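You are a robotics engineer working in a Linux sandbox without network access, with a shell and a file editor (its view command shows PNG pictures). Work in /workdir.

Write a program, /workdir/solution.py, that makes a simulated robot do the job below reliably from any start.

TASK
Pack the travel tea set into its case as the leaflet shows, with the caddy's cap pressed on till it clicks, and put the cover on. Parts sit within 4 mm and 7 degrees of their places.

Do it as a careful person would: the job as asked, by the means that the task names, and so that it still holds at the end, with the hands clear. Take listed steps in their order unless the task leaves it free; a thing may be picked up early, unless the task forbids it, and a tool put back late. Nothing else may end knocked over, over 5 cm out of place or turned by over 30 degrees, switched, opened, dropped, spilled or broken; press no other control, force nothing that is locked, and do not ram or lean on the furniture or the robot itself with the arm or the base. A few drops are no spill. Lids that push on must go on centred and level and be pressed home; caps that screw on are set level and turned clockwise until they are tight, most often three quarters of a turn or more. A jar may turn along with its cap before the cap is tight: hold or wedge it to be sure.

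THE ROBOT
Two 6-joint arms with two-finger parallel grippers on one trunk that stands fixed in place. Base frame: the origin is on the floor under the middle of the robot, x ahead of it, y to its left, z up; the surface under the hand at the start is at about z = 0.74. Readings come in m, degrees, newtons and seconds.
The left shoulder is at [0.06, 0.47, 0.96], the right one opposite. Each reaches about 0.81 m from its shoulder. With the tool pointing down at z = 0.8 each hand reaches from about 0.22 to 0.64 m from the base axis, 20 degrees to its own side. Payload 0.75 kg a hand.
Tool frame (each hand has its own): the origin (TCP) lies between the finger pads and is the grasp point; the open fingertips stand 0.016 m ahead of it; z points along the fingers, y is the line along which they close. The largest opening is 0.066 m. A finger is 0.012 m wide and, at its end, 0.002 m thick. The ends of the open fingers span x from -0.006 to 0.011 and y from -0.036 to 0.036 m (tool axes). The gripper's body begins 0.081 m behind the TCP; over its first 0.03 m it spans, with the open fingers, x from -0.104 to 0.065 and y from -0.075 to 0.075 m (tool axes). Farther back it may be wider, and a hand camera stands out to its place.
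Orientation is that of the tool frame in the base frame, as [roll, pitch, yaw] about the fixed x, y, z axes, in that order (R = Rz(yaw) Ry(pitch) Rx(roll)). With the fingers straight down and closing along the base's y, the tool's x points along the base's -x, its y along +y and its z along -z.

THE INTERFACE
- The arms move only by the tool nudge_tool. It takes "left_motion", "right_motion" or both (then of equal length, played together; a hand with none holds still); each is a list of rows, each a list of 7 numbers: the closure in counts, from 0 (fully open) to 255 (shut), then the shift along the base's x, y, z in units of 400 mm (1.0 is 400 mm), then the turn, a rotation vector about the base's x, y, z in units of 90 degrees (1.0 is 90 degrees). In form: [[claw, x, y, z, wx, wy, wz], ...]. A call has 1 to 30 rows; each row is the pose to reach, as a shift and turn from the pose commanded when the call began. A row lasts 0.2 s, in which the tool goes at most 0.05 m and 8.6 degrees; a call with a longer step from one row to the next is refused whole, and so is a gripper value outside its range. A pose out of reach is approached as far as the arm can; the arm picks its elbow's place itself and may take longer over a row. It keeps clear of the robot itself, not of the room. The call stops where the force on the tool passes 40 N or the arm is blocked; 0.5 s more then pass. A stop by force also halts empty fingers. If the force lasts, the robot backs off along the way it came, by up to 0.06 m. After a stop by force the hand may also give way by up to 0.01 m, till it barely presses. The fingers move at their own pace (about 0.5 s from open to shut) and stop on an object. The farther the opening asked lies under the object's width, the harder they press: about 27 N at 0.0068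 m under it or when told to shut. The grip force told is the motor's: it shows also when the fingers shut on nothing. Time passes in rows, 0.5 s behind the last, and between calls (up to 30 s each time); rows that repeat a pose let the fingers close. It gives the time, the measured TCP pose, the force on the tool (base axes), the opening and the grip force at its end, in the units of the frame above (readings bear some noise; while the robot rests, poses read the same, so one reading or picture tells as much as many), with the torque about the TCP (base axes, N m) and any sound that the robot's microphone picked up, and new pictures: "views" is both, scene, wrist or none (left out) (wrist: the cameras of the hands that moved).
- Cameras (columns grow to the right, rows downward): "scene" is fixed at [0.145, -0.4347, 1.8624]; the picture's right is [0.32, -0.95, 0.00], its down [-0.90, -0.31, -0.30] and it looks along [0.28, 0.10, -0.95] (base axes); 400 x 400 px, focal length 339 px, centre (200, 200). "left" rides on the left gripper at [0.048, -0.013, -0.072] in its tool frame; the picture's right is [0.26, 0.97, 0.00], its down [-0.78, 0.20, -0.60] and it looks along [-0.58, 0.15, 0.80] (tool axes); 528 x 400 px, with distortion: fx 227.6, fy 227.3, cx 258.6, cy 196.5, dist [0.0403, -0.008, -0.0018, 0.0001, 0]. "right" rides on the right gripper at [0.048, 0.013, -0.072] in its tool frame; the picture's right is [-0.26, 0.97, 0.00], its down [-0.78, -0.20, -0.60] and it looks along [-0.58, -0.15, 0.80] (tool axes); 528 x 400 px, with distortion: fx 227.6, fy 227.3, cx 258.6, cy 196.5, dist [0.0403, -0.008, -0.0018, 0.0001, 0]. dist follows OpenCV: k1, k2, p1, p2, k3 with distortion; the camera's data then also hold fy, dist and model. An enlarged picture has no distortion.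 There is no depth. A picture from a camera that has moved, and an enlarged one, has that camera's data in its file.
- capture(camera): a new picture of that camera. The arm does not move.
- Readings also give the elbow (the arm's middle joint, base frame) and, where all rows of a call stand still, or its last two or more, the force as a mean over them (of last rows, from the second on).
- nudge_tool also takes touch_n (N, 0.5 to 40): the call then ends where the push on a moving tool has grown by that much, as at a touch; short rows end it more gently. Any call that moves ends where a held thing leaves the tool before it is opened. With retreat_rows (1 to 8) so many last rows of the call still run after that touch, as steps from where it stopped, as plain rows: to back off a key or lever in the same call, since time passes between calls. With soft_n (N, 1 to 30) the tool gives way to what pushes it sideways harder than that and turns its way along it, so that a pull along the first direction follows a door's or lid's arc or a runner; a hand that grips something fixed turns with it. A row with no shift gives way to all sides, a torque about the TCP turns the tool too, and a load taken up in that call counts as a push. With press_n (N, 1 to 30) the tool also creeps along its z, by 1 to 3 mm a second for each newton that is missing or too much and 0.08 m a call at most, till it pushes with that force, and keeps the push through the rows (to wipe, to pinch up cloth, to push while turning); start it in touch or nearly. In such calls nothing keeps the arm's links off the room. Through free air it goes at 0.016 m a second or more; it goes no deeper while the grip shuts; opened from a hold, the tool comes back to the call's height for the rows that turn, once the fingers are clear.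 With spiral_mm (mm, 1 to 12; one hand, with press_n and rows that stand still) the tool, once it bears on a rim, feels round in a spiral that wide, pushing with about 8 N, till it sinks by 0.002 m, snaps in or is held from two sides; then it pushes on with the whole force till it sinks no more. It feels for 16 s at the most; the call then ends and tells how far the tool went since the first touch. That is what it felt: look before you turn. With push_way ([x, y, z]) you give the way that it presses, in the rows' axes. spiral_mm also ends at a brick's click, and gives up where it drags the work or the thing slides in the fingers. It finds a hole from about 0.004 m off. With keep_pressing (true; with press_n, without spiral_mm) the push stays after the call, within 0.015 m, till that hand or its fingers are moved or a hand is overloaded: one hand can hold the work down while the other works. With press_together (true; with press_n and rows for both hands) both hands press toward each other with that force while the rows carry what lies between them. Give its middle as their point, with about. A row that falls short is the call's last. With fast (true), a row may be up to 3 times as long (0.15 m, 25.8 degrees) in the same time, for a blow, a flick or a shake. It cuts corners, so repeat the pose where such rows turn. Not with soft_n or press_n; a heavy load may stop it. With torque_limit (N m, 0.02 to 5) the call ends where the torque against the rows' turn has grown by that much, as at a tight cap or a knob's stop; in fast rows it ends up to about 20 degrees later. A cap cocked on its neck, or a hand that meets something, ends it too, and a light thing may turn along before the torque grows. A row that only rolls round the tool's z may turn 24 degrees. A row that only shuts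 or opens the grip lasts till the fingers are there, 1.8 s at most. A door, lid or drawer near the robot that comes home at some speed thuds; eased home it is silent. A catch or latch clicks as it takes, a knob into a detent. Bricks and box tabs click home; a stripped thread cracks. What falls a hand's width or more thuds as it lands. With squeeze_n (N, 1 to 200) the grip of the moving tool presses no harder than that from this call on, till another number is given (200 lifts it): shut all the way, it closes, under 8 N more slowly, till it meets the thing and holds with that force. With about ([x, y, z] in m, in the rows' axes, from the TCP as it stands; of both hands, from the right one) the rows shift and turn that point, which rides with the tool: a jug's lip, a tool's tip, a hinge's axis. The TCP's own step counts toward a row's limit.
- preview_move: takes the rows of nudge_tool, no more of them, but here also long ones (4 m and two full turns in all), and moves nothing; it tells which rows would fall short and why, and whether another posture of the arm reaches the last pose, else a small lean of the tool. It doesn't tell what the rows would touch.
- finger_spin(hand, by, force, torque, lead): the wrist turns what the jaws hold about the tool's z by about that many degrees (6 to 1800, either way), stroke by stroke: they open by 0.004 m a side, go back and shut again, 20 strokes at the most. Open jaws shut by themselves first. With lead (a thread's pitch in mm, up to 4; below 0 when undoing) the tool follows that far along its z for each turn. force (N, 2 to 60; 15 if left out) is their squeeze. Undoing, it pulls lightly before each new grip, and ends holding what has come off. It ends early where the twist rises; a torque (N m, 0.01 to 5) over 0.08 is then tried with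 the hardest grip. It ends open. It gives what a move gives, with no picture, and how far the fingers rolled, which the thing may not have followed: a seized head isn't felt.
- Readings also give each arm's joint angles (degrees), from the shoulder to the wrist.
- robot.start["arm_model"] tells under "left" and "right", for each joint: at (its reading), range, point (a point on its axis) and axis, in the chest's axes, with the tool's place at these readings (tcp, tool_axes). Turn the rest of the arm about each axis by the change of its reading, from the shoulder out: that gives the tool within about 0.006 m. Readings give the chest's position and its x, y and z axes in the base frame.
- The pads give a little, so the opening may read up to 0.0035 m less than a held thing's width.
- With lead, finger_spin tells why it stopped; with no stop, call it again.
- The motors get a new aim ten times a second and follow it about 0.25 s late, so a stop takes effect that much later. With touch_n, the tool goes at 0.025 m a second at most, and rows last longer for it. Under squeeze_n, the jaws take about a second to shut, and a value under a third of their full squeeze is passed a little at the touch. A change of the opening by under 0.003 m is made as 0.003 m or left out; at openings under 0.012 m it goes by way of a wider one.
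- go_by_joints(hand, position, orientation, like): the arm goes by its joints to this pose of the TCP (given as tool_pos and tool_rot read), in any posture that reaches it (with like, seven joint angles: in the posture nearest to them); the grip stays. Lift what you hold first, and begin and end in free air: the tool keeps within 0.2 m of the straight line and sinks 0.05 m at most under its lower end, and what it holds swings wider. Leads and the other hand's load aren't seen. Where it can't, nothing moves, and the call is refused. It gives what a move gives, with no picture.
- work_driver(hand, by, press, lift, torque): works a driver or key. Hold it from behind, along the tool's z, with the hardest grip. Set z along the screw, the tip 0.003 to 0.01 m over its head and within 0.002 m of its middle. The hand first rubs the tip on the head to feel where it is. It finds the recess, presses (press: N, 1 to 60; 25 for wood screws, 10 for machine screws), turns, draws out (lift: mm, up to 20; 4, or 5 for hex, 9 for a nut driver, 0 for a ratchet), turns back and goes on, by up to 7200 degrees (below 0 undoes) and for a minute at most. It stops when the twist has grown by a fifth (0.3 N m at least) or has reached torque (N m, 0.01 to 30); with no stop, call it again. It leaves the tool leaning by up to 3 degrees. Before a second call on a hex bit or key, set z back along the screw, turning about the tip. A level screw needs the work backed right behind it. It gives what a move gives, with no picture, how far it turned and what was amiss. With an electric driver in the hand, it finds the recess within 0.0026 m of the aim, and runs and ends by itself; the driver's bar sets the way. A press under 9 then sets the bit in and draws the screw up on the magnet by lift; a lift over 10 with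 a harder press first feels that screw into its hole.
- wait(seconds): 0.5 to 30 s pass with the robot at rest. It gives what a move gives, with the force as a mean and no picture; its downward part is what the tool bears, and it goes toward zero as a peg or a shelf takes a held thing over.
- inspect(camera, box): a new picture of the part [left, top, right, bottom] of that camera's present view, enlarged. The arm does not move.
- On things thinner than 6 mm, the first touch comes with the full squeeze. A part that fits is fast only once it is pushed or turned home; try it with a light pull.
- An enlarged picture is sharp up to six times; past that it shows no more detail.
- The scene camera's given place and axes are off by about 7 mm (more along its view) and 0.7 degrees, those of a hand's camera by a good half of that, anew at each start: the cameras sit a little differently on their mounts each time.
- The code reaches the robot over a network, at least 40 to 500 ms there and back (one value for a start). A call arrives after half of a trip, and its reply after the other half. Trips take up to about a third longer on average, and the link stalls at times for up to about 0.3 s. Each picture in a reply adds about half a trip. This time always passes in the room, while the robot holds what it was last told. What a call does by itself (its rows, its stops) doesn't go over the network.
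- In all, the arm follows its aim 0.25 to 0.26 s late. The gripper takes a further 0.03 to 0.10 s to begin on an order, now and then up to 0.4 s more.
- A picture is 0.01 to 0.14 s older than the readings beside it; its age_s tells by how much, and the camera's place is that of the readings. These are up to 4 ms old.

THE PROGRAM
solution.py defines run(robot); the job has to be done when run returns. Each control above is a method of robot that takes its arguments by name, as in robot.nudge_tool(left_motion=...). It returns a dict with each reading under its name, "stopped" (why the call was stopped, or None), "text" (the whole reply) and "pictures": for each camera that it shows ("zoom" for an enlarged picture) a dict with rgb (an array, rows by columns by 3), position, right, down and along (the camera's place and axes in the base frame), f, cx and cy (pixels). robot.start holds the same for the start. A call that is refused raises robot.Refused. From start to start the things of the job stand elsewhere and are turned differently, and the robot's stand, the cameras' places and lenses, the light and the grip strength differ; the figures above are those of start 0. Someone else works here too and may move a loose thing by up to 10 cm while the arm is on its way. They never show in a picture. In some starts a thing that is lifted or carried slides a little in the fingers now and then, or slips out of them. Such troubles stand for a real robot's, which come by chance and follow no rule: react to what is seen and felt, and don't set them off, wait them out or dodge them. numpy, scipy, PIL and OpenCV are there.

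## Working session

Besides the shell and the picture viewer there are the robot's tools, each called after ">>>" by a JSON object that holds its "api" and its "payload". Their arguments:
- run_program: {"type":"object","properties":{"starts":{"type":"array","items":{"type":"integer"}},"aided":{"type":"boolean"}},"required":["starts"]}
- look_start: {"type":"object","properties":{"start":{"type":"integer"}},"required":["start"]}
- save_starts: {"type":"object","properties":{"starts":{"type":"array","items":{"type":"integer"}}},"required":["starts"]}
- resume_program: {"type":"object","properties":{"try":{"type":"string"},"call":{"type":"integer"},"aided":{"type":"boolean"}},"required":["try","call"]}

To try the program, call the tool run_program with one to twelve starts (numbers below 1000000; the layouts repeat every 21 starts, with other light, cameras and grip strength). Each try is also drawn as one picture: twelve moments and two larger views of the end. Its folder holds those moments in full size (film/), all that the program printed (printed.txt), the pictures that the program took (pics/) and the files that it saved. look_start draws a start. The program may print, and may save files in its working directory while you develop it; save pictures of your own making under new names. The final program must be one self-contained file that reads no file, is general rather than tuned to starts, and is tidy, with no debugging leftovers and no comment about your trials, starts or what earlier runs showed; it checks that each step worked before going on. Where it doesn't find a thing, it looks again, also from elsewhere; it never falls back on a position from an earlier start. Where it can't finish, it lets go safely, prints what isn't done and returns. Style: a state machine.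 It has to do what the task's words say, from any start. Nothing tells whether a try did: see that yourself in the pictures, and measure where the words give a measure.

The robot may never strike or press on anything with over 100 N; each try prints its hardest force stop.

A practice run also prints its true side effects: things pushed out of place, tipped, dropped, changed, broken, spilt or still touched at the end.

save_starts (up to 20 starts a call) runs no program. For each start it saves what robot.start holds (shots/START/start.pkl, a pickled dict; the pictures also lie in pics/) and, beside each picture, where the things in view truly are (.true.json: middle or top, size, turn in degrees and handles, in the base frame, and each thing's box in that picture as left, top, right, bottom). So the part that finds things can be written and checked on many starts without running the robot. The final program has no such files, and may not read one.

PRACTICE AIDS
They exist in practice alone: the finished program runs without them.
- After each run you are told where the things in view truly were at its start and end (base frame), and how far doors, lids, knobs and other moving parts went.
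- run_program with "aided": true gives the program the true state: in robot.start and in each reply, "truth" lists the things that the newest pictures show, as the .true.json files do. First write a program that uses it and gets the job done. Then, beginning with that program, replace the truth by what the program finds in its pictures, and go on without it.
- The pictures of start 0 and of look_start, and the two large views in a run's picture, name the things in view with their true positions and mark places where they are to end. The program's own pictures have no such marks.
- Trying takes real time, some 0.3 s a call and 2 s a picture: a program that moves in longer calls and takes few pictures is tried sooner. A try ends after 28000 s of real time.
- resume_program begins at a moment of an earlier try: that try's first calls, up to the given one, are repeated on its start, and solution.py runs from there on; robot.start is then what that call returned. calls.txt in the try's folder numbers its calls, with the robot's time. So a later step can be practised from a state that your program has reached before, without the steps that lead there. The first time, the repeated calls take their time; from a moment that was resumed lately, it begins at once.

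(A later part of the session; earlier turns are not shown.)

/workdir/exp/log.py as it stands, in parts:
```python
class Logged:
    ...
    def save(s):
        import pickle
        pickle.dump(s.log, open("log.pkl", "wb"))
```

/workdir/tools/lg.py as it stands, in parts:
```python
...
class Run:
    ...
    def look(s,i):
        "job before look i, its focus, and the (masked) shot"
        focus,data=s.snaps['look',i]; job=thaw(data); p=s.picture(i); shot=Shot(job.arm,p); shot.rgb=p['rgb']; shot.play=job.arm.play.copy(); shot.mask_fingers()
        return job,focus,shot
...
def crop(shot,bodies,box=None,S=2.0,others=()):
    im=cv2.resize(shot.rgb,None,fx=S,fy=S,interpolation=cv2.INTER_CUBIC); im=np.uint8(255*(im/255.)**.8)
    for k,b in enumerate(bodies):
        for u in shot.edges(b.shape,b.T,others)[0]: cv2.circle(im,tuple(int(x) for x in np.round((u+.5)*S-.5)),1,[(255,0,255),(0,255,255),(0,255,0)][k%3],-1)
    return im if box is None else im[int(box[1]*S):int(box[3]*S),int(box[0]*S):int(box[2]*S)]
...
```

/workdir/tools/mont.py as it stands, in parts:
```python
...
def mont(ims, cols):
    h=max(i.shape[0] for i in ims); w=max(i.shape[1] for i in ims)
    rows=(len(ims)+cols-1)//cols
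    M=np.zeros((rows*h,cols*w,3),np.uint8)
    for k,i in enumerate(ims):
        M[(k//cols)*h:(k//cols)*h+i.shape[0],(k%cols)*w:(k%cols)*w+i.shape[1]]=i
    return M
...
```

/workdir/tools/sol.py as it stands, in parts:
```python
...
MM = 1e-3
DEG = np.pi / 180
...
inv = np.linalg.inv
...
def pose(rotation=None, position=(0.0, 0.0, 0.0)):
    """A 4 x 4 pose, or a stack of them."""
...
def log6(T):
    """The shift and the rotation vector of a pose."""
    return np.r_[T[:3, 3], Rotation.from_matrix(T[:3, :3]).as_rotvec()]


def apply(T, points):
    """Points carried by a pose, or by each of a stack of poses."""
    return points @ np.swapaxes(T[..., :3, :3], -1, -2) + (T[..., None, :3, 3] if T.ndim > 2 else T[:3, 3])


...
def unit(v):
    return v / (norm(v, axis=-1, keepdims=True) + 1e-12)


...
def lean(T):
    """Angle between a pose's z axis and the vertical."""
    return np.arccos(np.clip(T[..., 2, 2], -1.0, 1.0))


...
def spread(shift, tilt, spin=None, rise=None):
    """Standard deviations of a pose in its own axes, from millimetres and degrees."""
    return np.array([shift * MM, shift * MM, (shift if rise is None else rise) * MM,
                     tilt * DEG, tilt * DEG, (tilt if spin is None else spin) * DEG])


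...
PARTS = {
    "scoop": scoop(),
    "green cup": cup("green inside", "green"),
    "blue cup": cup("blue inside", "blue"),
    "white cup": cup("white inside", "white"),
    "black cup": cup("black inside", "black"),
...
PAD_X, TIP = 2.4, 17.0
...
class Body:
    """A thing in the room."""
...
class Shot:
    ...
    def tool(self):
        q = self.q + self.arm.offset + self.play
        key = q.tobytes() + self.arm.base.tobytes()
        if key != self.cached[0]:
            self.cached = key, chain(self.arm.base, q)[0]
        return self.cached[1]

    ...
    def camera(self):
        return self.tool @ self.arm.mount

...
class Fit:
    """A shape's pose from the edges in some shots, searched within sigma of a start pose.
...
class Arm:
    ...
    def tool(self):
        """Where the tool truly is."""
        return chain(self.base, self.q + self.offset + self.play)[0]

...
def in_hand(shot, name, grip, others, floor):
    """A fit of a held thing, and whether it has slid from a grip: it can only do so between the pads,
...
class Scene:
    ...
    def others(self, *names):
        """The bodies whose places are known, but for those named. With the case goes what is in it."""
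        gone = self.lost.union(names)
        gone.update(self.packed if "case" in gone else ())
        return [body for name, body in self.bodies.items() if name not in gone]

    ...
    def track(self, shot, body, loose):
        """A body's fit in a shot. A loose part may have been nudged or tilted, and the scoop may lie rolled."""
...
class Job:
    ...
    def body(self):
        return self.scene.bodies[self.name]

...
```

```bash
cd /workdir; for s in 336 1 2 4 5 8 9 15 19; do echo "#### $s"; sed -n '/== cap\|FLIP/,$p' runs/036_start$s/trace.txt | grep "DROP\|FLIP\|==\|WAY True\|Held\|search\|make_room\|retry\|press\|slid\|slipped" | cut -c1-150; done
```

```text
#### 336
   FLIP begins over
== cap right cost 27.8 tilt 38/52 [0.376, -0.096, 0.771] t=163 cpu=49 wall=295
The cap has slid in the fingers.
The cap has slid in the fingers.
== cap right cost 31.3 tilt 38/54 [0.31, -0.232, 0.763] t=287 cpu=75 wall=522
== cap right cost 12.2 tilt 38/52 [0.37, -0.09, 0.764] t=362 cpu=96 wall=671
   FLIPPED 161 [([0.364, -0.091, 0.756], 180)]
161 search cap w=57.7 f=[-0.6 -1.2 -6.2]
== cap right cost 0.3 tilt 0/0 seat t=462 cpu=105 wall=771
   WAY True lean 1 phase 2
== cap right cost 28.7 tilt 52/38 [0.31, -0.232, 0.763] t=471 cpu=123 wall=817
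== cap right cost 9.2 tilt 39/52 seat t=559 cpu=135 wall=912
END calls=250 t=644 cpu=138 wall=1014 left: ['scoop', 'green cup', 'blue cup', 'white cup', 'black cup', 'pot', 'pitcher', 'infuser', 'lid', 'cover'] 
#### 1
== cap left cost 4.2 tilt 9/9 [0.34, -0.075, 0.74] t=193 cpu=49 wall=351
   DROP 112 cap lift let go at [0.567, 0.181, 0.851] tilt 50 -> [([0.548, 0.164, 0.756], 0)]
Held up: injected
The cap has slipped out of the fingers.
113 search cap w=0.0 f=[-5.   0.2  2.9]
== cap left cost 3.7 tilt 0/0 [0.31, -0.06, 0.74] t=249 cpu=54 wall=420
== cap right cost 0.3 tilt 0/0 seat t=306 cpu=58 wall=486
END calls=186 t=353 cpu=62 wall=551 left: ['scoop', 'green cup', 'blue cup', 'white cup', 'black cup', 'pot', 'pitcher', 'infuser', 'lid', 'cover'] {'
#### 2
   FLIP begins over
== cap right cost 23.2 tilt 52/38 [0.454, -0.084, 0.771] t=136 cpu=43 wall=271
== cap right cost 11.8 tilt 38/52 [0.535, -0.135, 0.764] t=191 cpu=55 wall=377
   FLIPPED 115 [([0.525, -0.13, 0.756], 180)]
115 search cap w=58.0 f=[ 8.3  9.8 -7.2]
== cap right cost 0.3 tilt 0/0 seat t=271 cpu=63 wall=482
   WAY True lean 7 phase 2
== cap right cost 25.0 tilt 52/38 [0.439, -0.114, 0.771] t=277 cpu=76 wall=534
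== cap right cost 7.4 tilt 51/40 seat t=345 cpu=83 wall=626
END calls=193 t=409 cpu=90 wall=706 left: ['scoop', 'green cup', 'blue cup', 'white cup', 'black cup', 'pot', 'pitcher', 'infuser', 'lid', 'cover'] {'
#### 4
== cap left cost 3.6 tilt 9/9 [0.31, -0.06, 0.74] t=246 cpu=40 wall=385
   DROP 119 cap goal let go at [0.309, -0.061, 0.857] tilt 53 -> [([0.338, -0.019, 0.748], 180)]
Held up: injected
The cap has slipped out of the fingers.
120 search cap w=0.0 f=[ 0.6 -2.5  1. ]
== cap right cost 0.3 tilt 0/0 seat t=337 cpu=45 wall=480
   WAY True lean 10 phase 2
== cap right cost 28.2 tilt 38/54 [0.31, -0.218, 0.763] t=346 cpu=67 wall=546
   WAY True lean 180 phase 2
== cap right cost 0.3 tilt 0/0 seat t=398 cpu=69 wall=592
   WAY True lean 1 phase 2
== cap right cost 28.3 tilt 38/54 [0.31, -0.218, 0.763] t=407 cpu=92 wall=689
== cap right cost 6.2 tilt 38/52 seat t=508 cpu=98 wall=767
END calls=220 t=582 cpu=102 wall=847 left: ['scoop', 'green cup', 'blue cup', 'white cup', 'black cup', 'pot', 'pitcher', 'infuser', 'lid', 'cover'] {
#### 5
   FLIP begins lying
== cap left cost 40.7 tilt 38/52 [0.408, 0.0, 0.763] t=206 cpu=64 wall=446
The cap has slid in the fingers.
   FLIPPED 124 [([0.403, -0.004, 0.763], 90)]
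124 search cap w=58.4 f=[  5.2 -11.5  -6.7]
== cap right cost 6.8 tilt 38/52 seat t=338 cpu=94 wall=666
END calls=179 t=409 cpu=97 wall=744 left: ['scoop', 'green cup', 'blue cup', 'white cup', 'black cup', 'pot', 'pitcher', 'infuser', 'lid', 'cover'] {(
#### 8
   FLIP begins lying
== cap left cost 30.6 tilt 38/53 [0.31, -0.113, 0.763] t=278 cpu=64 wall=433
   FLIPPED 137 [([0.305, -0.105, 0.763], 90)]
137 search cap w=58.3 f=[ 6.5 -8.5 -6.4]
== cap right cost 10.6 tilt 40/52 seat t=430 cpu=108 wall=721
The cap has slid in the fingers.
192 press cap w=58.3 f=[ -9.3 -13.3   5.7]
END calls=210 t=540 cpu=114 wall=830 left: ['scoop', 'green cup', 'blue cup', 'white cup', 'black cup', 'pot', 'pitcher', 'infuser', 'lid', 'cover'] {
#### 9
   FLIP begins over
== cap left cost 37.4 tilt 38/53 [0.31, -0.113, 0.763] t=145 cpu=52 wall=292
== cap right cost 15.0 tilt 43/46 [0.355, -0.015, 0.756] t=214 cpu=73 wall=439
== cap left cost 12.1 tilt 43/46 [0.565, -0.015, 0.756] t=251 cpu=89 wall=486
== cap right cost 14.2 tilt 38/52 [0.58, 0.06, 0.764] t=286 cpu=108 wall=581
Held up: out of reach
134 retry cap w=44.0 f=[15.8 12.4 -7.5]
Held up: out of reach
144 retry cap w=44.0 f=[-0.8 -1.  -5.9]
Held up: out of reach
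154 retry cap w=44.0 f=[16.7 14.1 -6.4]
== cap right cost 15.5 tilt 44/46 [0.355, -0.015, 0.756] t=415 cpu=148 wall=832
== cap left cost 12.3 tilt 43/46 [0.565, -0.015, 0.756] t=447 cpu=165 wall=883
== cap right cost 15.7 tilt 45/46 [0.355, -0.015, 0.756] t=482 cpu=186 wall=936
   FLIPPED 188 [([0.315, -0.107, 0.763], 90)]
188 search cap w=62.0 f=[ 2.4 -0.1  3.7]
== cap left cost 7.1 tilt 40/52 seat t=579 cpu=210 wall=1050
END calls=246 t=649 cpu=212 wall=1134 left: ['scoop', 'green cup', 'blue cup', 'white cup', 'black cup', 'pot', 'pitcher', 'infuser', 'lid', 'cover'] 
#### 15
   FLIP begins over
== cap left cost 38.0 tilt 38/52 [0.31, -0.173, 0.763] t=223 cpu=60 wall=356
== cap left cost 30.4 tilt 38/52 [0.31, -0.173, 0.763] t=269 cpu=82 wall=466
The cap has slid in the fingers.
The cap has slid in the fingers.
The cap has slid in the fingers.
The cap has slid in the fingers.
== cap left cost 28.0 tilt 36/52 [0.31, -0.173, 0.763] t=391 cpu=121 wall=757
The cap has slid in the fingers.
The cap has slid in the fingers.
== cap left cost 32.4 tilt 38/52 [0.31, -0.173, 0.763] t=475 cpu=155 wall=910
The cap has slid in the fingers.
The cap has slid in the fingers.
The cap has slid in the fingers.
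The cap has slid in the fingers.
The cap has slid in the fingers.
The cap has slid in the fingers.
The cap has slid in the fingers.
The cap has slid in the fingers.
The cap has slid in the fingers.
The cap has slid in the fingers.
The cap has slid in the fingers.
The cap has slid in the fingers.
The cap has slid in the fingers.
The cap has slid in the fingers.
The cap has slid in the fingers.
The cap has slid in the fingers.
== cap left cost 32.2 tilt 38/52 [0.31, -0.173, 0.763] t=639 cpu=206 wall=1185
The cap has slid in the fingers.
The cap has slid in the fingers.
The cap has slid in the fingers.
The cap has slid in the fingers.
== cap left cost 32.1 tilt 38/52 [0.31, -0.173, 0.763] t=769 cpu=240 wall=1350
The cap has slid in the fingers.
The cap has slid in the fingers.
The cap has slid in the fingers.
The cap has slid in the fingers.
The cap has slid in the fingers.
The cap has slid in the fingers.
The cap has slid in the fingers.
The cap has slid in the fingers.
== cap left cost 28.7 tilt 37/52 [0.31, -0.173, 0.763] t=886 cpu=281 wall=1496
The cap has slid in the fingers.
The cap has slid in the fingers.
The cap has slid in the fingers.
The cap has slid in the fingers.
   FLIPPED 382 [([0.574, 0.19, 0.756], 0)]
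382 search cap w=58.0 f=[11.9 -9.3 -6.6]
== cap left cost 3.7 tilt 9/9 [0.31, -0.03, 0.74] t=996 cpu=301 wall=1610
== cap right cost 0.3 tilt 0/0 seat t=1061 cpu=306 wall=1671
END calls=456 t=1119 cpu=309 wall=1735 left: ['scoop', 'green cup', 'blue cup', 'white cup', 'black cup', 'pot', 'pitcher', 'infuser', 'lid', 'cover']
#### 19
== cap left cost 3.6 tilt 9/9 [0.415, -0.015, 0.74] t=212 cpu=38 wall=312
   DROP 119 cap lift let go at [0.512, 0.151, 0.859] tilt 58 -> [([0.458, 0.156, 0.756], 180)]
Held up: injected
The cap has slipped out of the fingers.
120 search cap w=0.0 f=[-5.9  1.4  1.5]
== cap left cost 3.7 tilt 9/9 [0.31, -0.06, 0.74] t=267 cpu=43 wall=373
   WAY True lean 0 phase 2
132 make_room cap w=62.1 f=[-0.7  0.9  3.3]
132 search cap w=62.1 f=[-0.7  0.9  3.3]
== cap left cost 3.7 tilt 9/9 [0.31, -0.06, 0.74] t=322 cpu=93 wall=557
   WAY True lean 0 phase 2
144 make_room cap w=62.1 f=[ 5.4 -4.8 -0.2]
== black cup left cost 3.2 tilt 9/9 [0.415, -0.015, 0.74] t=332 cpu=144 wall=751
== cap left cost 30.8 tilt 38/52 [0.31, -0.142, 0.763] t=394 cpu=174 wall=879
== cap right cost 9.8 tilt 38/52 seat t=491 cpu=181 wall=977
The cap has slid in the fingers.
END calls=234 t=556 cpu=188 wall=1068 left: ['scoop', 'green cup', 'blue cup', 'white cup', 'black cup', 'pot', 'pitcher', 'infuser', 'lid', 'cover'] 
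```

```bash
cd /workdir && for s in 7 11 3; do echo "#### $s"; sed -n '/== cap\|FLIP/,$p' runs/036_start$s/trace.txt | grep -v "seen LOST {'cap'}  $\|seen LOST {'case', 'cap'}  $\|seen LOST {'cap', 'case'}  $" | cut -c1-150 | head -60; done
```

```text
#### 7
== cap left cost 2.9 tilt 26/26 seat t=176 cpu=35 wall=293
   WAY False lean 0 phase 2
   look 79: 5 seen | cap 0.98 [ 1.7  1.5 -0.5] tilt 0/0 
   WAY False lean 0 phase 2
   look 81: 2 seen | cap 0.91 [ 1.7  1.3 -0.4] tilt 0/0 
85 carry cap w=44.2 f=[-7.9  4.9  3.6]
   look 87: 4 seen  | held 0.89 [1.6 1.6 0.2] tilt 0/0 grip [ 1.2 -0.   0.8  0.3 -0.4  0. ]
   DROP 92 cap way let go at [0.405, -0.062, 0.852] tilt 47 -> [([0.377, -0.064, 0.774], 75)]
   BLOCKED 92 ('injected',) ['<module>', 'run', 'run_', 'step', 'carry']
Held up: injected
92 recover cap w=66.0 f=[-5.5  4.9  1.9]
The cap has slipped out of the fingers.
93 search cap w=0.0 f=[-3.4  2.8  2.3]
102 search cap w=66.0 f=[-9.7 -8.7 -0.8]
142 search cap w=66.0 f=[8.6 7.8 0.1]
149 search cap w=66.0 f=[-10.  -8.  -2.]
188 search cap w=66.0 f=[ 2.8  2.7 -1.2]
195 preview cap w=66.0 f=[-9.9 -8.4 -1.8]
   look 198: 1 seen | case UNSEEN [ 1.5  0.4 -0.5] tilt 0/0 yaw -0.3 
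198 search case w=66.0 f=[1.  0.4 2.4]
   look 200: 1 seen LOST {'case'}  
   look 202: 1 seen LOST {'case'}  
   look 204: 0 seen LOST {'case'}  
204 preview cap w=66.0 f=[-11.8  -6.8  -1.1]
   look 207: 1 seen | case UNSEEN [ 1.7  0.3 -0.5] tilt 0/0 yaw -0.3 
207 search case w=66.0 f=[2.2 2.7 1.9]
   look 209: 1 seen LOST {'case'}  
   look 211: 1 seen LOST {'case'}  
   look 213: 0 seen LOST {'case'}  
213 preview cap w=66.0 f=[-10.6  -6.5  -1.4]
   look 216: 1 seen | case UNSEEN [ 1.6  0.2 -0.5] tilt 0/0 yaw -0.3 
216 search case w=66.0 f=[0.1 0.5 2.3]
   look 218: 1 seen LOST {'case'}  
   look 220: 1 seen LOST {'case'}  
   look 222: 0 seen LOST {'case'}  
222 preview cap w=66.0 f=[-11.4  -7.4  -2.4]
   look 225: 1 seen | case UNSEEN [ 1.7  0.2 -0.5] tilt 0/0 yaw -0.3 
225 finish cap w=66.0 f=[0.8 1.4 1.9]
END calls=228 t=709 cpu=260 wall=1179 left: ['scoop', 'green cup', 'blue cup', 'white cup', 'black cup', 'pot', 'pitcher', 'cap', 'infuser', 'lid', 'c
#### 11
== cap left cost 3.7 tilt 9/9 [0.31, -0.09, 0.74] t=212 cpu=39 wall=306
   WAY False lean 1 phase 2
   look 103: 5 seen | cap 0.99 [ 0.2  1.8 -0.8] tilt 0/0 
   WAY False lean 1 phase 2
   look 105: 5 seen | cap 0.92 [ 0.3  1.9 -0.7] tilt 0/0 
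108 carry cap w=44.4 f=[-4.4  2.5  2.7]
   look 110: 5 seen  | held 0.90 [ 0.2  2.  -0.1] tilt 0/0 grip [-0.6 -0.   1.5 -0.3 -0.2 -0.1]
111 line_up cap w=44.4 f=[-7.9 17.8 -0.4]
   look 112: 2 seen  | held 0.93 [1.  0.5 1.2] tilt 0/1 grip [-0.6  0.   1.6 -0.2 -0.2 -0.1]
   look 114: 2 seen  | held 0.84 [0.6 0.7 1.2] tilt 0/0 grip [-0.6  0.   1.5 -0.4 -0.1 -0.1]
114 set_down cap w=44.4 f=[-7.5 16.2  2.7]
      115 miss [ 2.1 -1.1  1.5] f [-7.8 18.5  2.4] gap 7.7
      116 miss [ 2.3 -1.8  2.8] f [ 3.6 -8.7  5.8] gap 1.5
116 release cap w=44.2 f=[ 3.6 -8.7  5.8]
   WAY False lean 0 phase 2
   look 120: 2 seen | cap 0.81 [ 0.3  1.  -0.2] tilt 0/0 
120 preview cap w=58.3 f=[  8.5 -19.6  -3.2]
   look 127: 2 seen | case 0.84 [ 0.5  0.7 -0.6] tilt 0/0 yaw 0.0 
   look 128: 3 seen | caddy 0.87 [2.2 1.5 0. ] tilt 0/0 
== cap right cost 0.3 tilt 0/0 seat t=280 cpu=43 wall=388
   WAY False lean 1 phase 2
   look 132: 6 seen | cap 0.99 [ 1.   1.1 -0.2] tilt 0/0 
   WAY False lean 1 phase 2
   look 134: 5 seen | cap 0.79 [ 1.2  1.2 -0.3] tilt 0/0 
137 carry cap w=44.7 f=[1.5 1.  6.3]
   look 139: 4 seen  | held 0.89 [1.1 1.4 0.2] tilt 1/0 grip [ 1.8  0.   0.2  0.1 -0.3 -0.3]
   DROP 144 cap seat let go at [0.576, -0.244, 0.852] tilt 47 -> [([0.625, -0.328, 0.748], 180)]
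   BLOCKED 144 ('injected',) ['<module>', 'run', 'run_', 'step', 'carry']
Held up: injected
144 recover cap w=65.6 f=[6.3 3.6 2.2]
The cap has slipped out of the fingers.
145 search cap w=0.0 f=[2.5 2.  1.1]
153 preview cap w=66.0 f=[-14.8  -4.   -1.5]
   look 155: 2 seen | case 0.84 [ 0.3  1.5 -0.6] tilt 0/0 yaw 0.1 
   look 156: 3 seen | caddy 0.86 [ 2.   1.3 -0.1] tilt 0/0 
== cap right cost 5.3 tilt 0/0 seat t=338 cpu=53 wall=485
   WAY True lean 2 phase 2
   look 161: 3 seen | cap 0.94 [1.3 2.  0.1] tilt 180/180 
161 make_room cap w=62.0 f=[2.1 1.6 3.3]
161 search cap w=62.0 f=[2.1 1.6 3.3]
169 preview cap w=66.0 f=[-20.2  -1.1  -2.6]
   look 171: 2 seen | case 0.89 [ 1.7  0.5 -0.4] tilt 0/0 yaw 0.1 
   look 172: 3 seen | caddy 0.78 [3.8 0.7 0.3] tilt 0/0 
== cap right cost 4.0 tilt 18/18 seat t=404 cpu=105 wall=656
   WAY True lean 0 phase 2
   look 176: 3 seen | cap 1.00 [1.8 1.4 0.1] tilt 180/180 
176 make_room cap w=62.0 f=[-21.3  -8.   -0.3]
176 make_room cap w=62.0 f=[-21.3  -8.   -0.3]
176 search cap w=62.0 f=[-21.3  -8.   -0.3]
185 preview cap w=66.0 f=[-19.3  -2.4  -2.4]
   look 187: 2 seen | case 0.87 [ 0.6  0.8 -0.3] tilt 0/0 yaw -0.0 
   look 188: 3 seen | caddy 0.87 [2.  1.1 0.4] tilt 0/0 
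== cap right cost 5.4 tilt 0/0 seat t=470 cpu=219 wall=992
   WAY True lean 1 phase 2
   look 193: 3 seen | cap 0.91 [1.2 1.7 0.1] tilt 180/180 
193 make_room cap w=62.0 f=[-0.9  0.4  2.9]
193 make_room cap w=62.0 f=[-0.9  0.4  2.9]
193 finish cap w=62.0 f=[-0.9  0.4  2.9]
END calls=197 t=523 cpu=314 wall=1164 left: ['scoop', 'green cup', 'blue cup', 'white cup', 'black cup', 'pot', 'pitcher', 'cap', 'infuser', 'lid', 'c
#### 3
   FLIP begins lying
== cap left cost 43.6 tilt 38/53 [0.31, 0.067, 0.763] t=214 cpu=69 wall=456
   WAY False lean 1 phase 1
   look 107: 5 seen | cap 0.96 [-0.8  2.7 -0.7] tilt 0/0 
   WAY False lean 0 phase 1
   look 109: 4 seen | cap 0.72 [-0.5  2.4 -0.7] tilt 0/0 
113 carry cap w=44.5 f=[-5.9  6.2  4.8]
   look 115: 8 seen  | held 0.84 [-1.6  1.9 -1. ] tilt 2/1 grip [ 1.2 -0.1  1.1 -1.   0.7 -0.2]
118 line_up cap w=44.5 f=[-6.   5.5  3.6]
   look 119: 6 seen  | held 0.72 [-2.4  1.8  0.9] tilt 89/89 grip [ 0.8 -0.1  1.6 -0.   0.4 -0. ]
   look 121: 2 seen  | held 0.73 [-2.2  1.7  0.4] tilt 90/90 grip [ 0.6 -0.   1.7  0.2  1.   0. ]
121 set_down cap w=44.5 f=[-5.5  3.1  5.6]
      122 miss [ 0.8 -0.1  0.2] f [-4.7  4.   4.8] gap -0.0
      123 miss [ 1.  -1.3  2. ] f [-4.8  6.2  7.7] gap -1.3
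123 release cap w=44.5 f=[-4.8  6.2  7.7]
   TEXT 126 heard: thud
   look 127: 2 seen | cap UNSEEN [ 209.  -158.7  698.2] tilt 90/107 
   FLIPPED 128 []
128 search cap w=57.7 f=[ 4.8 -4.2 -7.3]
139 search cap w=65.5 f=[-6.3 -8.7 -0.6]
179 search cap w=65.5 f=[10.1  9.2  0.9]
188 search cap w=65.5 f=[-4.8  9.5 -1.7]
224 search cap w=65.5 f=[8.7 5.8 0.2]
231 search cap w=65.5 f=[-12.5 -17.2  -3.7]
== cap left cost 20.2 tilt 35/43 [0.355, -0.18, 0.74] t=697 cpu=256 wall=1194
   look 276: 0 seen LOST {'cap'} | cap UNSEEN - 
276 finish cap w=61.6 f=[0.5 0.3 3.6]
END calls=279 t=752 cpu=258 wall=1225 left: ['scoop', 'green cup', 'blue cup', 'white cup', 'black cup', 'pot', 'pitcher', 'cap', 'infuser', 'lid', 'c
```

```bash
cd /workdir && sed -n '/FLIP begins/,$p' runs/036_start15/trace.txt | cut -c1-150 | head -64; echo; sed -n '/FLIP begins/,$p' runs/036_start336/trace.txt | cut -c1-150 | head -30; grep -B1 -A1 "WAY True lean 180" runs/036_start4/trace.txt; grep -B3 -A3 "slid" runs/036_start19/trace.txt runs/036_start8/trace.txt | cut -c1-190
```

```text
   FLIP begins over
== cap left cost 38.0 tilt 38/52 [0.31, -0.173, 0.763] t=223 cpu=60 wall=356
   look 106: 6 seen | cap UNSEEN [ 11.1 -61.9  -0.5] tilt 0/0 
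== cap left cost 30.4 tilt 38/52 [0.31, -0.173, 0.763] t=269 cpu=82 wall=466
   WAY False lean 1 phase 1
   look 110: 6 seen | cap 0.97 [ 2.8  1.9 -0.3] tilt 0/0 
   WAY False lean 1 phase 1
   look 112: 4 seen | cap 0.65 [ 4.7  1.8 -0.8] tilt 0/0 
115 carry cap w=44.5 f=[-7.2  4.5  3.6]
   look 117: 6 seen  | held 0.87 [ 2.1  4.1 -0.4] tilt 4/1 grip [-0.6  0.2  1.9 -0.8  3.3 -0.2]
119 line_up cap w=44.5 f=[-8.3 15.4  2.6]
The cap has slid in the fingers.
   look 120: 2 seen  | held 0.75 [-0.   4.4  0.4] tilt 71/87 grip [  1.5   0.9   2.2   0.4 -16.    0.1]
120 carry cap w=44.5 f=[-8.3 15.4  2.6]
   look 121: 2 seen  | held 0.73 [-0.1  4.6  0.4] tilt 70/87 grip [ 0.   0.1  0.1  0.3 -1.   0. ]
123 line_up cap w=44.3 f=[-10.2   7.    2. ]
The cap has slid in the fingers.
   look 124: 6 seen  | held 0.84 [1.7 4.3 0.2] tilt 5/1 grip [-2.2 -0.7 -1.  -1.4 19.5  0.1]
124 carry cap w=44.3 f=[-10.2   7.    2. ]
   look 125: 6 seen  | held 0.82 [1.6 4.5 0.2] tilt 5/1 grip [-0.   0.   0.   0.1  0.2  0. ]
129 line_up cap w=44.3 f=[-10.4  18.8   1.6]
The cap has slid in the fingers.
   look 130: 2 seen  | held 0.76 [2.6 4.1 2.8] tilt 24/6 grip [  1.7   0.8   1.9   4.2 -23.    0.9]
130 carry cap w=44.3 f=[-10.4  18.8   1.6]
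   look 131: 2 seen  | held 0.77 [2.7 4.1 2.5] tilt 24/6 grip [ 0.1  0.2 -0.2  0.6 -0.2  0. ]
135 line_up cap w=44.3 f=[-10.7   7.2   2. ]
The cap has slid in the fingers.
   look 136: 6 seen  | held 0.82 [2.1 4.2 0. ] tilt 7/2 grip [-2.5 -0.5 -0.6 -1.3 25.6  0.3]
136 carry cap w=44.3 f=[-10.7   7.2   2. ]
   look 137: 5 seen  | held 0.80 [ 1.1  4.3 -0.2] tilt 7/2 grip [ 0.1  0.  -0.1  0.   0.   0. ]
138 line_up cap w=44.3 f=[11.1 -8.9 -4.5]
   look 139: 5 seen  | held 0.80 [1.2 4.1 0.1] tilt 7/2 grip [ 0.   0.  -0.1 -0.  -0.  -0. ]
   look 141: 4 seen  | held 0.76 [ 1.9  4.6 -0.4] tilt 6/2 grip [ 0.4 -0.  -0.3 -0.4 -0.5 -0.1]
141 set_down cap w=44.3 f=[ 2.3 -2.4  3.8]
      142 miss [-0.2 -0.6  0.9] f [-9.2  6.7  2.6] gap 7.0
      143 miss [-0.2 -0.2  0.4] f [-9.   6.8  5.6] gap -1.0
143 release cap w=44.3 f=[-9.   6.8  5.6]
   WAY False lean 2 phase 1
   look 147: 4 seen | cap 0.98 [ 2.4  2.8 -0. ] tilt 2/0 
== cap left cost 28.0 tilt 36/52 [0.31, -0.173, 0.763] t=391 cpu=121 wall=757
   WAY False lean 1 phase 1
   look 152: 7 seen | cap 0.96 [ 2.3  2.8 -0. ] tilt 2/0 
   WAY False lean 3 phase 1
   look 154: 4 seen | cap 0.65 [ 4.3  2.6 -1. ] tilt 2/0 
157 carry cap w=44.3 f=[-7.9  5.2  3.6]
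   look 159: 5 seen  | held 0.85 [ 1.4  5.1 -0. ] tilt 5/0 grip [ 0.7  0.4  2.3 -0.9  3.4 -0.2]
161 line_up cap w=44.3 f=[-7.2 14.6  2.3]
The cap has slid in the fingers.
   look 162: 2 seen  | held 0.76 [ 0.7  5.3 -0.2] tilt 68/85 grip [  2.4   1.3   3.4   2.6 -17.8   0.4]
162 carry cap w=44.3 f=[-7.2 14.6  2.3]
   look 163: 2 seen  | held 0.76 [ 0.6  6.4 -0.1] tilt 69/85 grip [-0.   0.1  0.1  0.1  0.1  0. ]
165 line_up cap w=44.3 f=[ 1.8 -2.1  4.2]
The cap has slid in the fingers.
   look 166: 6 seen  | held 0.85 [ 1.6  3.9 -1. ] tilt 9/6 grip [-1.2 -0.7 -2.3  0.5 24.8 -0.4]
166 carry cap w=44.3 f=[ 1.8 -2.1  4.2]
   look 167: 6 seen  | held 0.84 [2.6 4.2 0.7] tilt 9/6 grip [-0.3  0.1  0.3  0.   0.5 -0. ]
168 line_up cap w=44.3 f=[ 9.6 -6.6 -3. ]
   look 169: 6 seen  | held 0.84 [ 2.1  5.1 -0.6] tilt 9/6 grip [-0.4  0.1  0.3  0.   0.6 -0. ]
   look 171: 4 seen  | held 0.79 [ 1.7  4.3 -0.2] tilt 8/5 grip [-0.2  0.   0.2 -0.3  0.5 -0.1]
171 set_down cap w=44.3 f=[-3.3  3.1  3.6]
      172 miss [ 0.4 -0.6  0.2] f [ 1.7 -1.1  3.3] gap 6.2
      173 miss [ 0.5 -0.   1.4] f [-3.8  1.2  6.1] gap -0.0
173 release cap w=44.3 f=[-3.8  1.2  6.1]
   WAY False lean 0 phase 1

   FLIP begins over
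== cap right cost 27.8 tilt 38/52 [0.376, -0.096, 0.771] t=163 cpu=49 wall=295
   WAY False lean 1 phase 1
   look 73: 6 seen | cap 0.97 [ 5.7 -2.7 -0.8] tilt 0/0 
   WAY False lean 2 phase 1
   look 75: 5 seen | cap 0.73 [ 5.6 -2.4 -0.7] tilt 0/0 
81 carry cap w=44.6 f=[-3.8 -5.7  3.8]
   look 83: 5 seen  | held 0.87 [ 5.6 -1.5 -0.6] tilt 1/0 grip [-1.2  0.1  0.2  0.2 -0.8  0. ]
86 line_up cap w=44.6 f=[0.4 1.4 3.8]
The cap has slid in the fingers.
   look 87: 6 seen  | held 0.75 [ 0.5  3.3 -0.8] tilt 65/90 grip [ -0.1  -1.5   2.1  -7.7 -25.8  -1.7]
87 carry cap w=44.6 f=[0.4 1.4 3.8]
   look 88: 6 seen  | held 0.74 [ 0.2  3.5 -0.9] tilt 65/90 grip [-0.1 -0.1  0.1 -0.8  0.  -0. ]
91 line_up cap w=44.6 f=[1.4 1.7 3.7]
   look 92: 5 seen  | held 0.80 [ 5.  -0.1  1.8] tilt 26/1 grip [ 1.3  0.2 -1.6 -0.3  0.6  0. ]
The cap has slid in the fingers.
   look 94: 3 seen  | held 0.87 [5.  0.6 0.4] tilt 2/1 grip [-1.8  2.  -1.2  7.7 23.8 -0.2]
94 carry cap w=44.6 f=[-0.3  0.1  3.8]
   look 96: 5 seen  | held 0.86 [ 4.4  0.1 -0.7] tilt 1/1 grip [-0.3  0.1  0.4  0.7  1.2  0.1]
101 line_up cap w=44.6 f=[-6.1 -6.3  3.2]
   look 102: 4 seen  | held 0.82 [ 3.1  0.5 -1. ] tilt 2/1 grip [-0.1  0.   0.2 -0.3  2.6 -0. ]
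   look 104: 4 seen  | held 0.74 [ 4.1  1.5 -1.8] tilt 1/1 grip [-0.   0.1 -0.   0.8  1.6  0.1]
104 set_down cap w=44.6 f=[1.3 0.7 4.3]
      105 miss [-0.9  0.6  1.7] f [-6.7 -5.5  2.9] gap 7.9
      106 miss [0.4 1.  2.4] f [-5.1 -5.9  5.1] gap 1.1
106 release cap w=44.6 f=[-5.1 -5.9  5.1]
   WAY False lean 1 phase 1
   look 110: 5 seen | cap 0.95 [ 4.3  0.8 -0.3] tilt 0/0 
== cap right cost 31.3 tilt 38/54 [0.31, -0.232, 0.763] t=287 cpu=75 wall=522
   WAY False lean 0 phase 1
== cap right cost 28.2 tilt 38/54 [0.31, -0.218, 0.763] t=346 cpu=67 wall=546
   WAY True lean 180 phase 2
   look 144: 2 seen | cap 0.93 [ 1.6 -0.1 -0.1] tilt 0/180 
runs/036_start19/trace.txt-      219 miss [-0.1  0.1 -0.3] f [-10.1  -8.5   2.4] gap 13.2
runs/036_start19/trace.txt-      220 miss [1.  0.5 1.6] f [1.5 2.3 3.4] gap 4.8
runs/036_start19/trace.txt-      221 miss [ 0.6 -0.3  2. ] f [0.9 2.7 5. ] gap 0.2
runs/036_start19/trace.txt:The cap has slid in the fingers.
runs/036_start19/trace.txt-   look 222: 3 seen  | held 0.89 [-0.3 -0.2 -1.2] tilt 0/1 grip [-3.  -0.6  2.8 -0.5 -1.   0.1]
runs/036_start19/trace.txt-   TEXT 226 heard: snap
runs/036_start19/trace.txt-      227 miss [-0.5  0.3  0.4] f [-4.3 -2.7 -0.8] gap -1.1
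--
runs/036_start8/trace.txt-   WAY False lean 90 phase 2
runs/036_start8/trace.txt-   look 159: 2 seen | cap 0.90 [-0.8 -2.6  0.1] tilt 90/90 
runs/036_start8/trace.txt-163 carry cap w=44.7 f=[ 5.5 14.1  0.1]
runs/036_start8/trace.txt:The cap has slid in the fingers.
runs/036_start8/trace.txt-   look 165: 3 seen  | held 0.80 [-1.6 -3.3  0.5] tilt 111/110 grip [ 13.4  -0.3  -5.3  -0.2 -21.4   0. ]
runs/036_start8/trace.txt-168 line_up cap w=42.2 f=[-3.7 -3.   2.5]
runs/036_start8/trace.txt-   look 169: 2 seen | case UNSEEN [-0.2 -1.4 -0.3] tilt 0/0 yaw 0.2 | held 0.86 [-0.8 -0.4 -0.3] tilt 1/0 grip [-0.8  0.2  0.2  0.2  0.7 -0.3]
```

```bash
cd /workdir/tools && cat > z11.py <<'EOF'
from lg import *
cap=PARTS['cap']; ims=[]
for d,i in (('036_start15',117),('036_start15',120),('036_start15',130),('036_start336',87),('036_start336',92),('036_start3',119)):
    R=Run(d); j,f,sh=R.look(i); S=j.scene; grip=j.grasped
    if (d,i)==('036_start336',92): grip=R.look(87)[0].grasped
    if (d,i)==('036_start15',130): grip=R.look(120)[0].grasped
    start=sh.tool@inv(grip); pads=sh.tool@pose(None,(PAD_X*MM,0,.012))
    firm=Fit([sh],cap,start,np.r_[1.2*MM,.4*MM,1.2*MM,1.2*DEG,1.5*DEG,.5*DEG],S.others('cap'),pads)
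    fit,slid=in_hand(sh,'cap',grip,S.others('cap'),.74)
    print(d,i,'firm %.2f %d'%(firm.support,firm.count),'best %.2f %d'%(fit.support,fit.count),slid,log6(inv(firm.T)@fit.T)/[MM,MM,MM,DEG,DEG,DEG])
    ims.append(crop(sh,[Body('',cap,firm.T)]+[Body('',cap,fit.T)]*slid,(170,90,350,230),3.0))
save('../out/m1.png',mont(ims,3))
EOF
python z11.py
```

```text
036_start15 117 firm 0.87 90 best 0.87 90 False [0. 0. 0. 0. 0. 0.]
036_start15 120 firm 0.68 86 best 0.75 82 True [  2.74   0.28   0.79  -1.33 -17.72  -0.5 ]
036_start15 130 firm 0.71 85 best 0.78 92 True [  2.68  -0.34   3.36  -3.91 -18.83  -1.78]
036_start336 87 firm 0.66 97 best 0.74 92 True [  3.75   0.57   4.71   7.   -26.16   3.52]
036_start336 92 firm 0.86 95 best 0.86 95 False [ 0.  0.  0.  0.  0. -0.]
036_start3 119 firm 0.72 82 best 0.72 82 False [ 0.  0.  0.  0. -0. -0.]
```

View /workdir/out/m1.png

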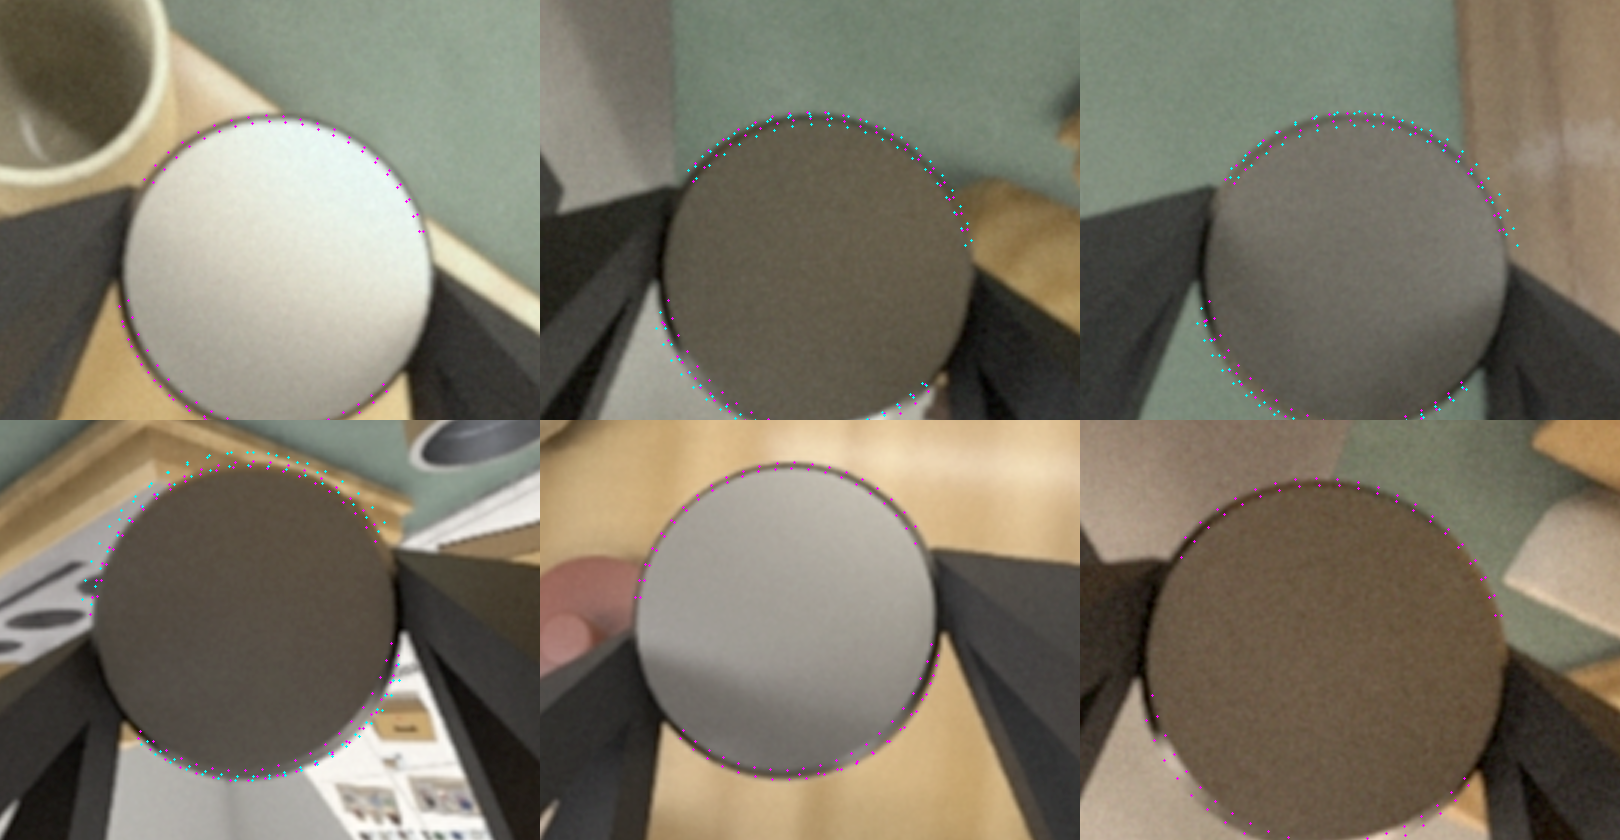

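```bash
cd /workdir/tools && cat > z12.py <<'EOF'
from lg import *
cap=PARTS['cap']; ims=[]
R=Run('036_start4'); j,f,sh=R.look(144); T=Fit([sh],cap,j.body.T,spread(2,1)).T; print('view',np.arccos(abs(unit(apply(inv(T),sh.camera[:3,3]))[2]))/DEG)
ims.append(crop(sh,[Body('',cap,T)],None,1.5))
R=Run('036_start7'); j,f,sh=R.look(198); S=j.scene; print(S.bodies['cap'].T[:3,3],lean(S.bodies['cap'].T)/DEG); b=S.bodies['case']
fit=S.track(sh,b,False); print(fit.support,fit.count); ims.append(crop(sh,[Body('',b.shape,fit.T),S.bodies['cap']],None,1.5))
R=Run('036_start3'); 
for i in (121,127): j,f,sh=R.look(i); ims.append(crop(sh,[],None,1.5)); print(j.leg.goal.round(2))
save('../out/m1.png',mont(ims,2))
EOF
python z12.py; python lg.py 036_start3 118 127
```

```text
view 24.356862200339744
[ 0.26 -0.21  0.76] 79.1994020366278
0.7088171001700598 30
[[ 1.    0.    0.    0.31]
 [ 0.   -0.    1.    0.07]
 [ 0.   -1.   -0.    0.76]
 [ 0.    0.    0.    1.  ]]
[[ 1.    0.    0.    0.31]
 [ 0.   -0.    1.    0.07]
 [ 0.   -1.   -0.    0.76]
 [ 0.    0.    0.    1.  ]]
118 carry l 14 d [ 24. -61. -55.] [-8. 11. 12.] p [311.6  83.5 852.2] q [  41.   23.  119.   84.   41. -114.] f [-6.  6.  4.] w44.5  
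119 capture line_up
120 line_up l 9 d [  2.   0. -76.] [-1.  1. -1.] p [309.1  82.9 777.9] q [  40.   35.  118.   97.   42. -131.] f [-6.  3.  6.] w44.5  
121 capture line_up
122 set_down l 4 d [ 0. -0. -7.] [ 1.  0. -0.] p [311.2  81.7 771.5] q [  40.   37.  116.   96.   42. -130.] f [-5.  4.  5.] w44.5  
123 set_down l 4 d [-1. -1. -7.] [-0. -0. -0.] p [311.3  80.5 765.7] q [  40.   38.  116.   97.   42. -132.] f [-5.  6.  8.] w44.5  
124 release l 3 d [ 1. -1.  6.] [-0. -0.  0.] p [311.4  80.4 765.8] q [  40.   38.  116.   97.   42. -132.] f [ 0.  1. -2.] w44.5  
125 release l 2 d [0. 0. 0.] [0. 0. 0.] p [311.4  80.3 765.9] q [  40.   38.  116.   97.   42. -132.] f [-1.  1. -1.] w57.7  
126 release l 9 d [ 7. 41. 34.] [-0. -0.  0.] p [318.6 118.4 798.6] q [  35.   31.  121.   90.   45. -128.] f [ 5. -4. -7.] w57.7  thud
127 capture check
```

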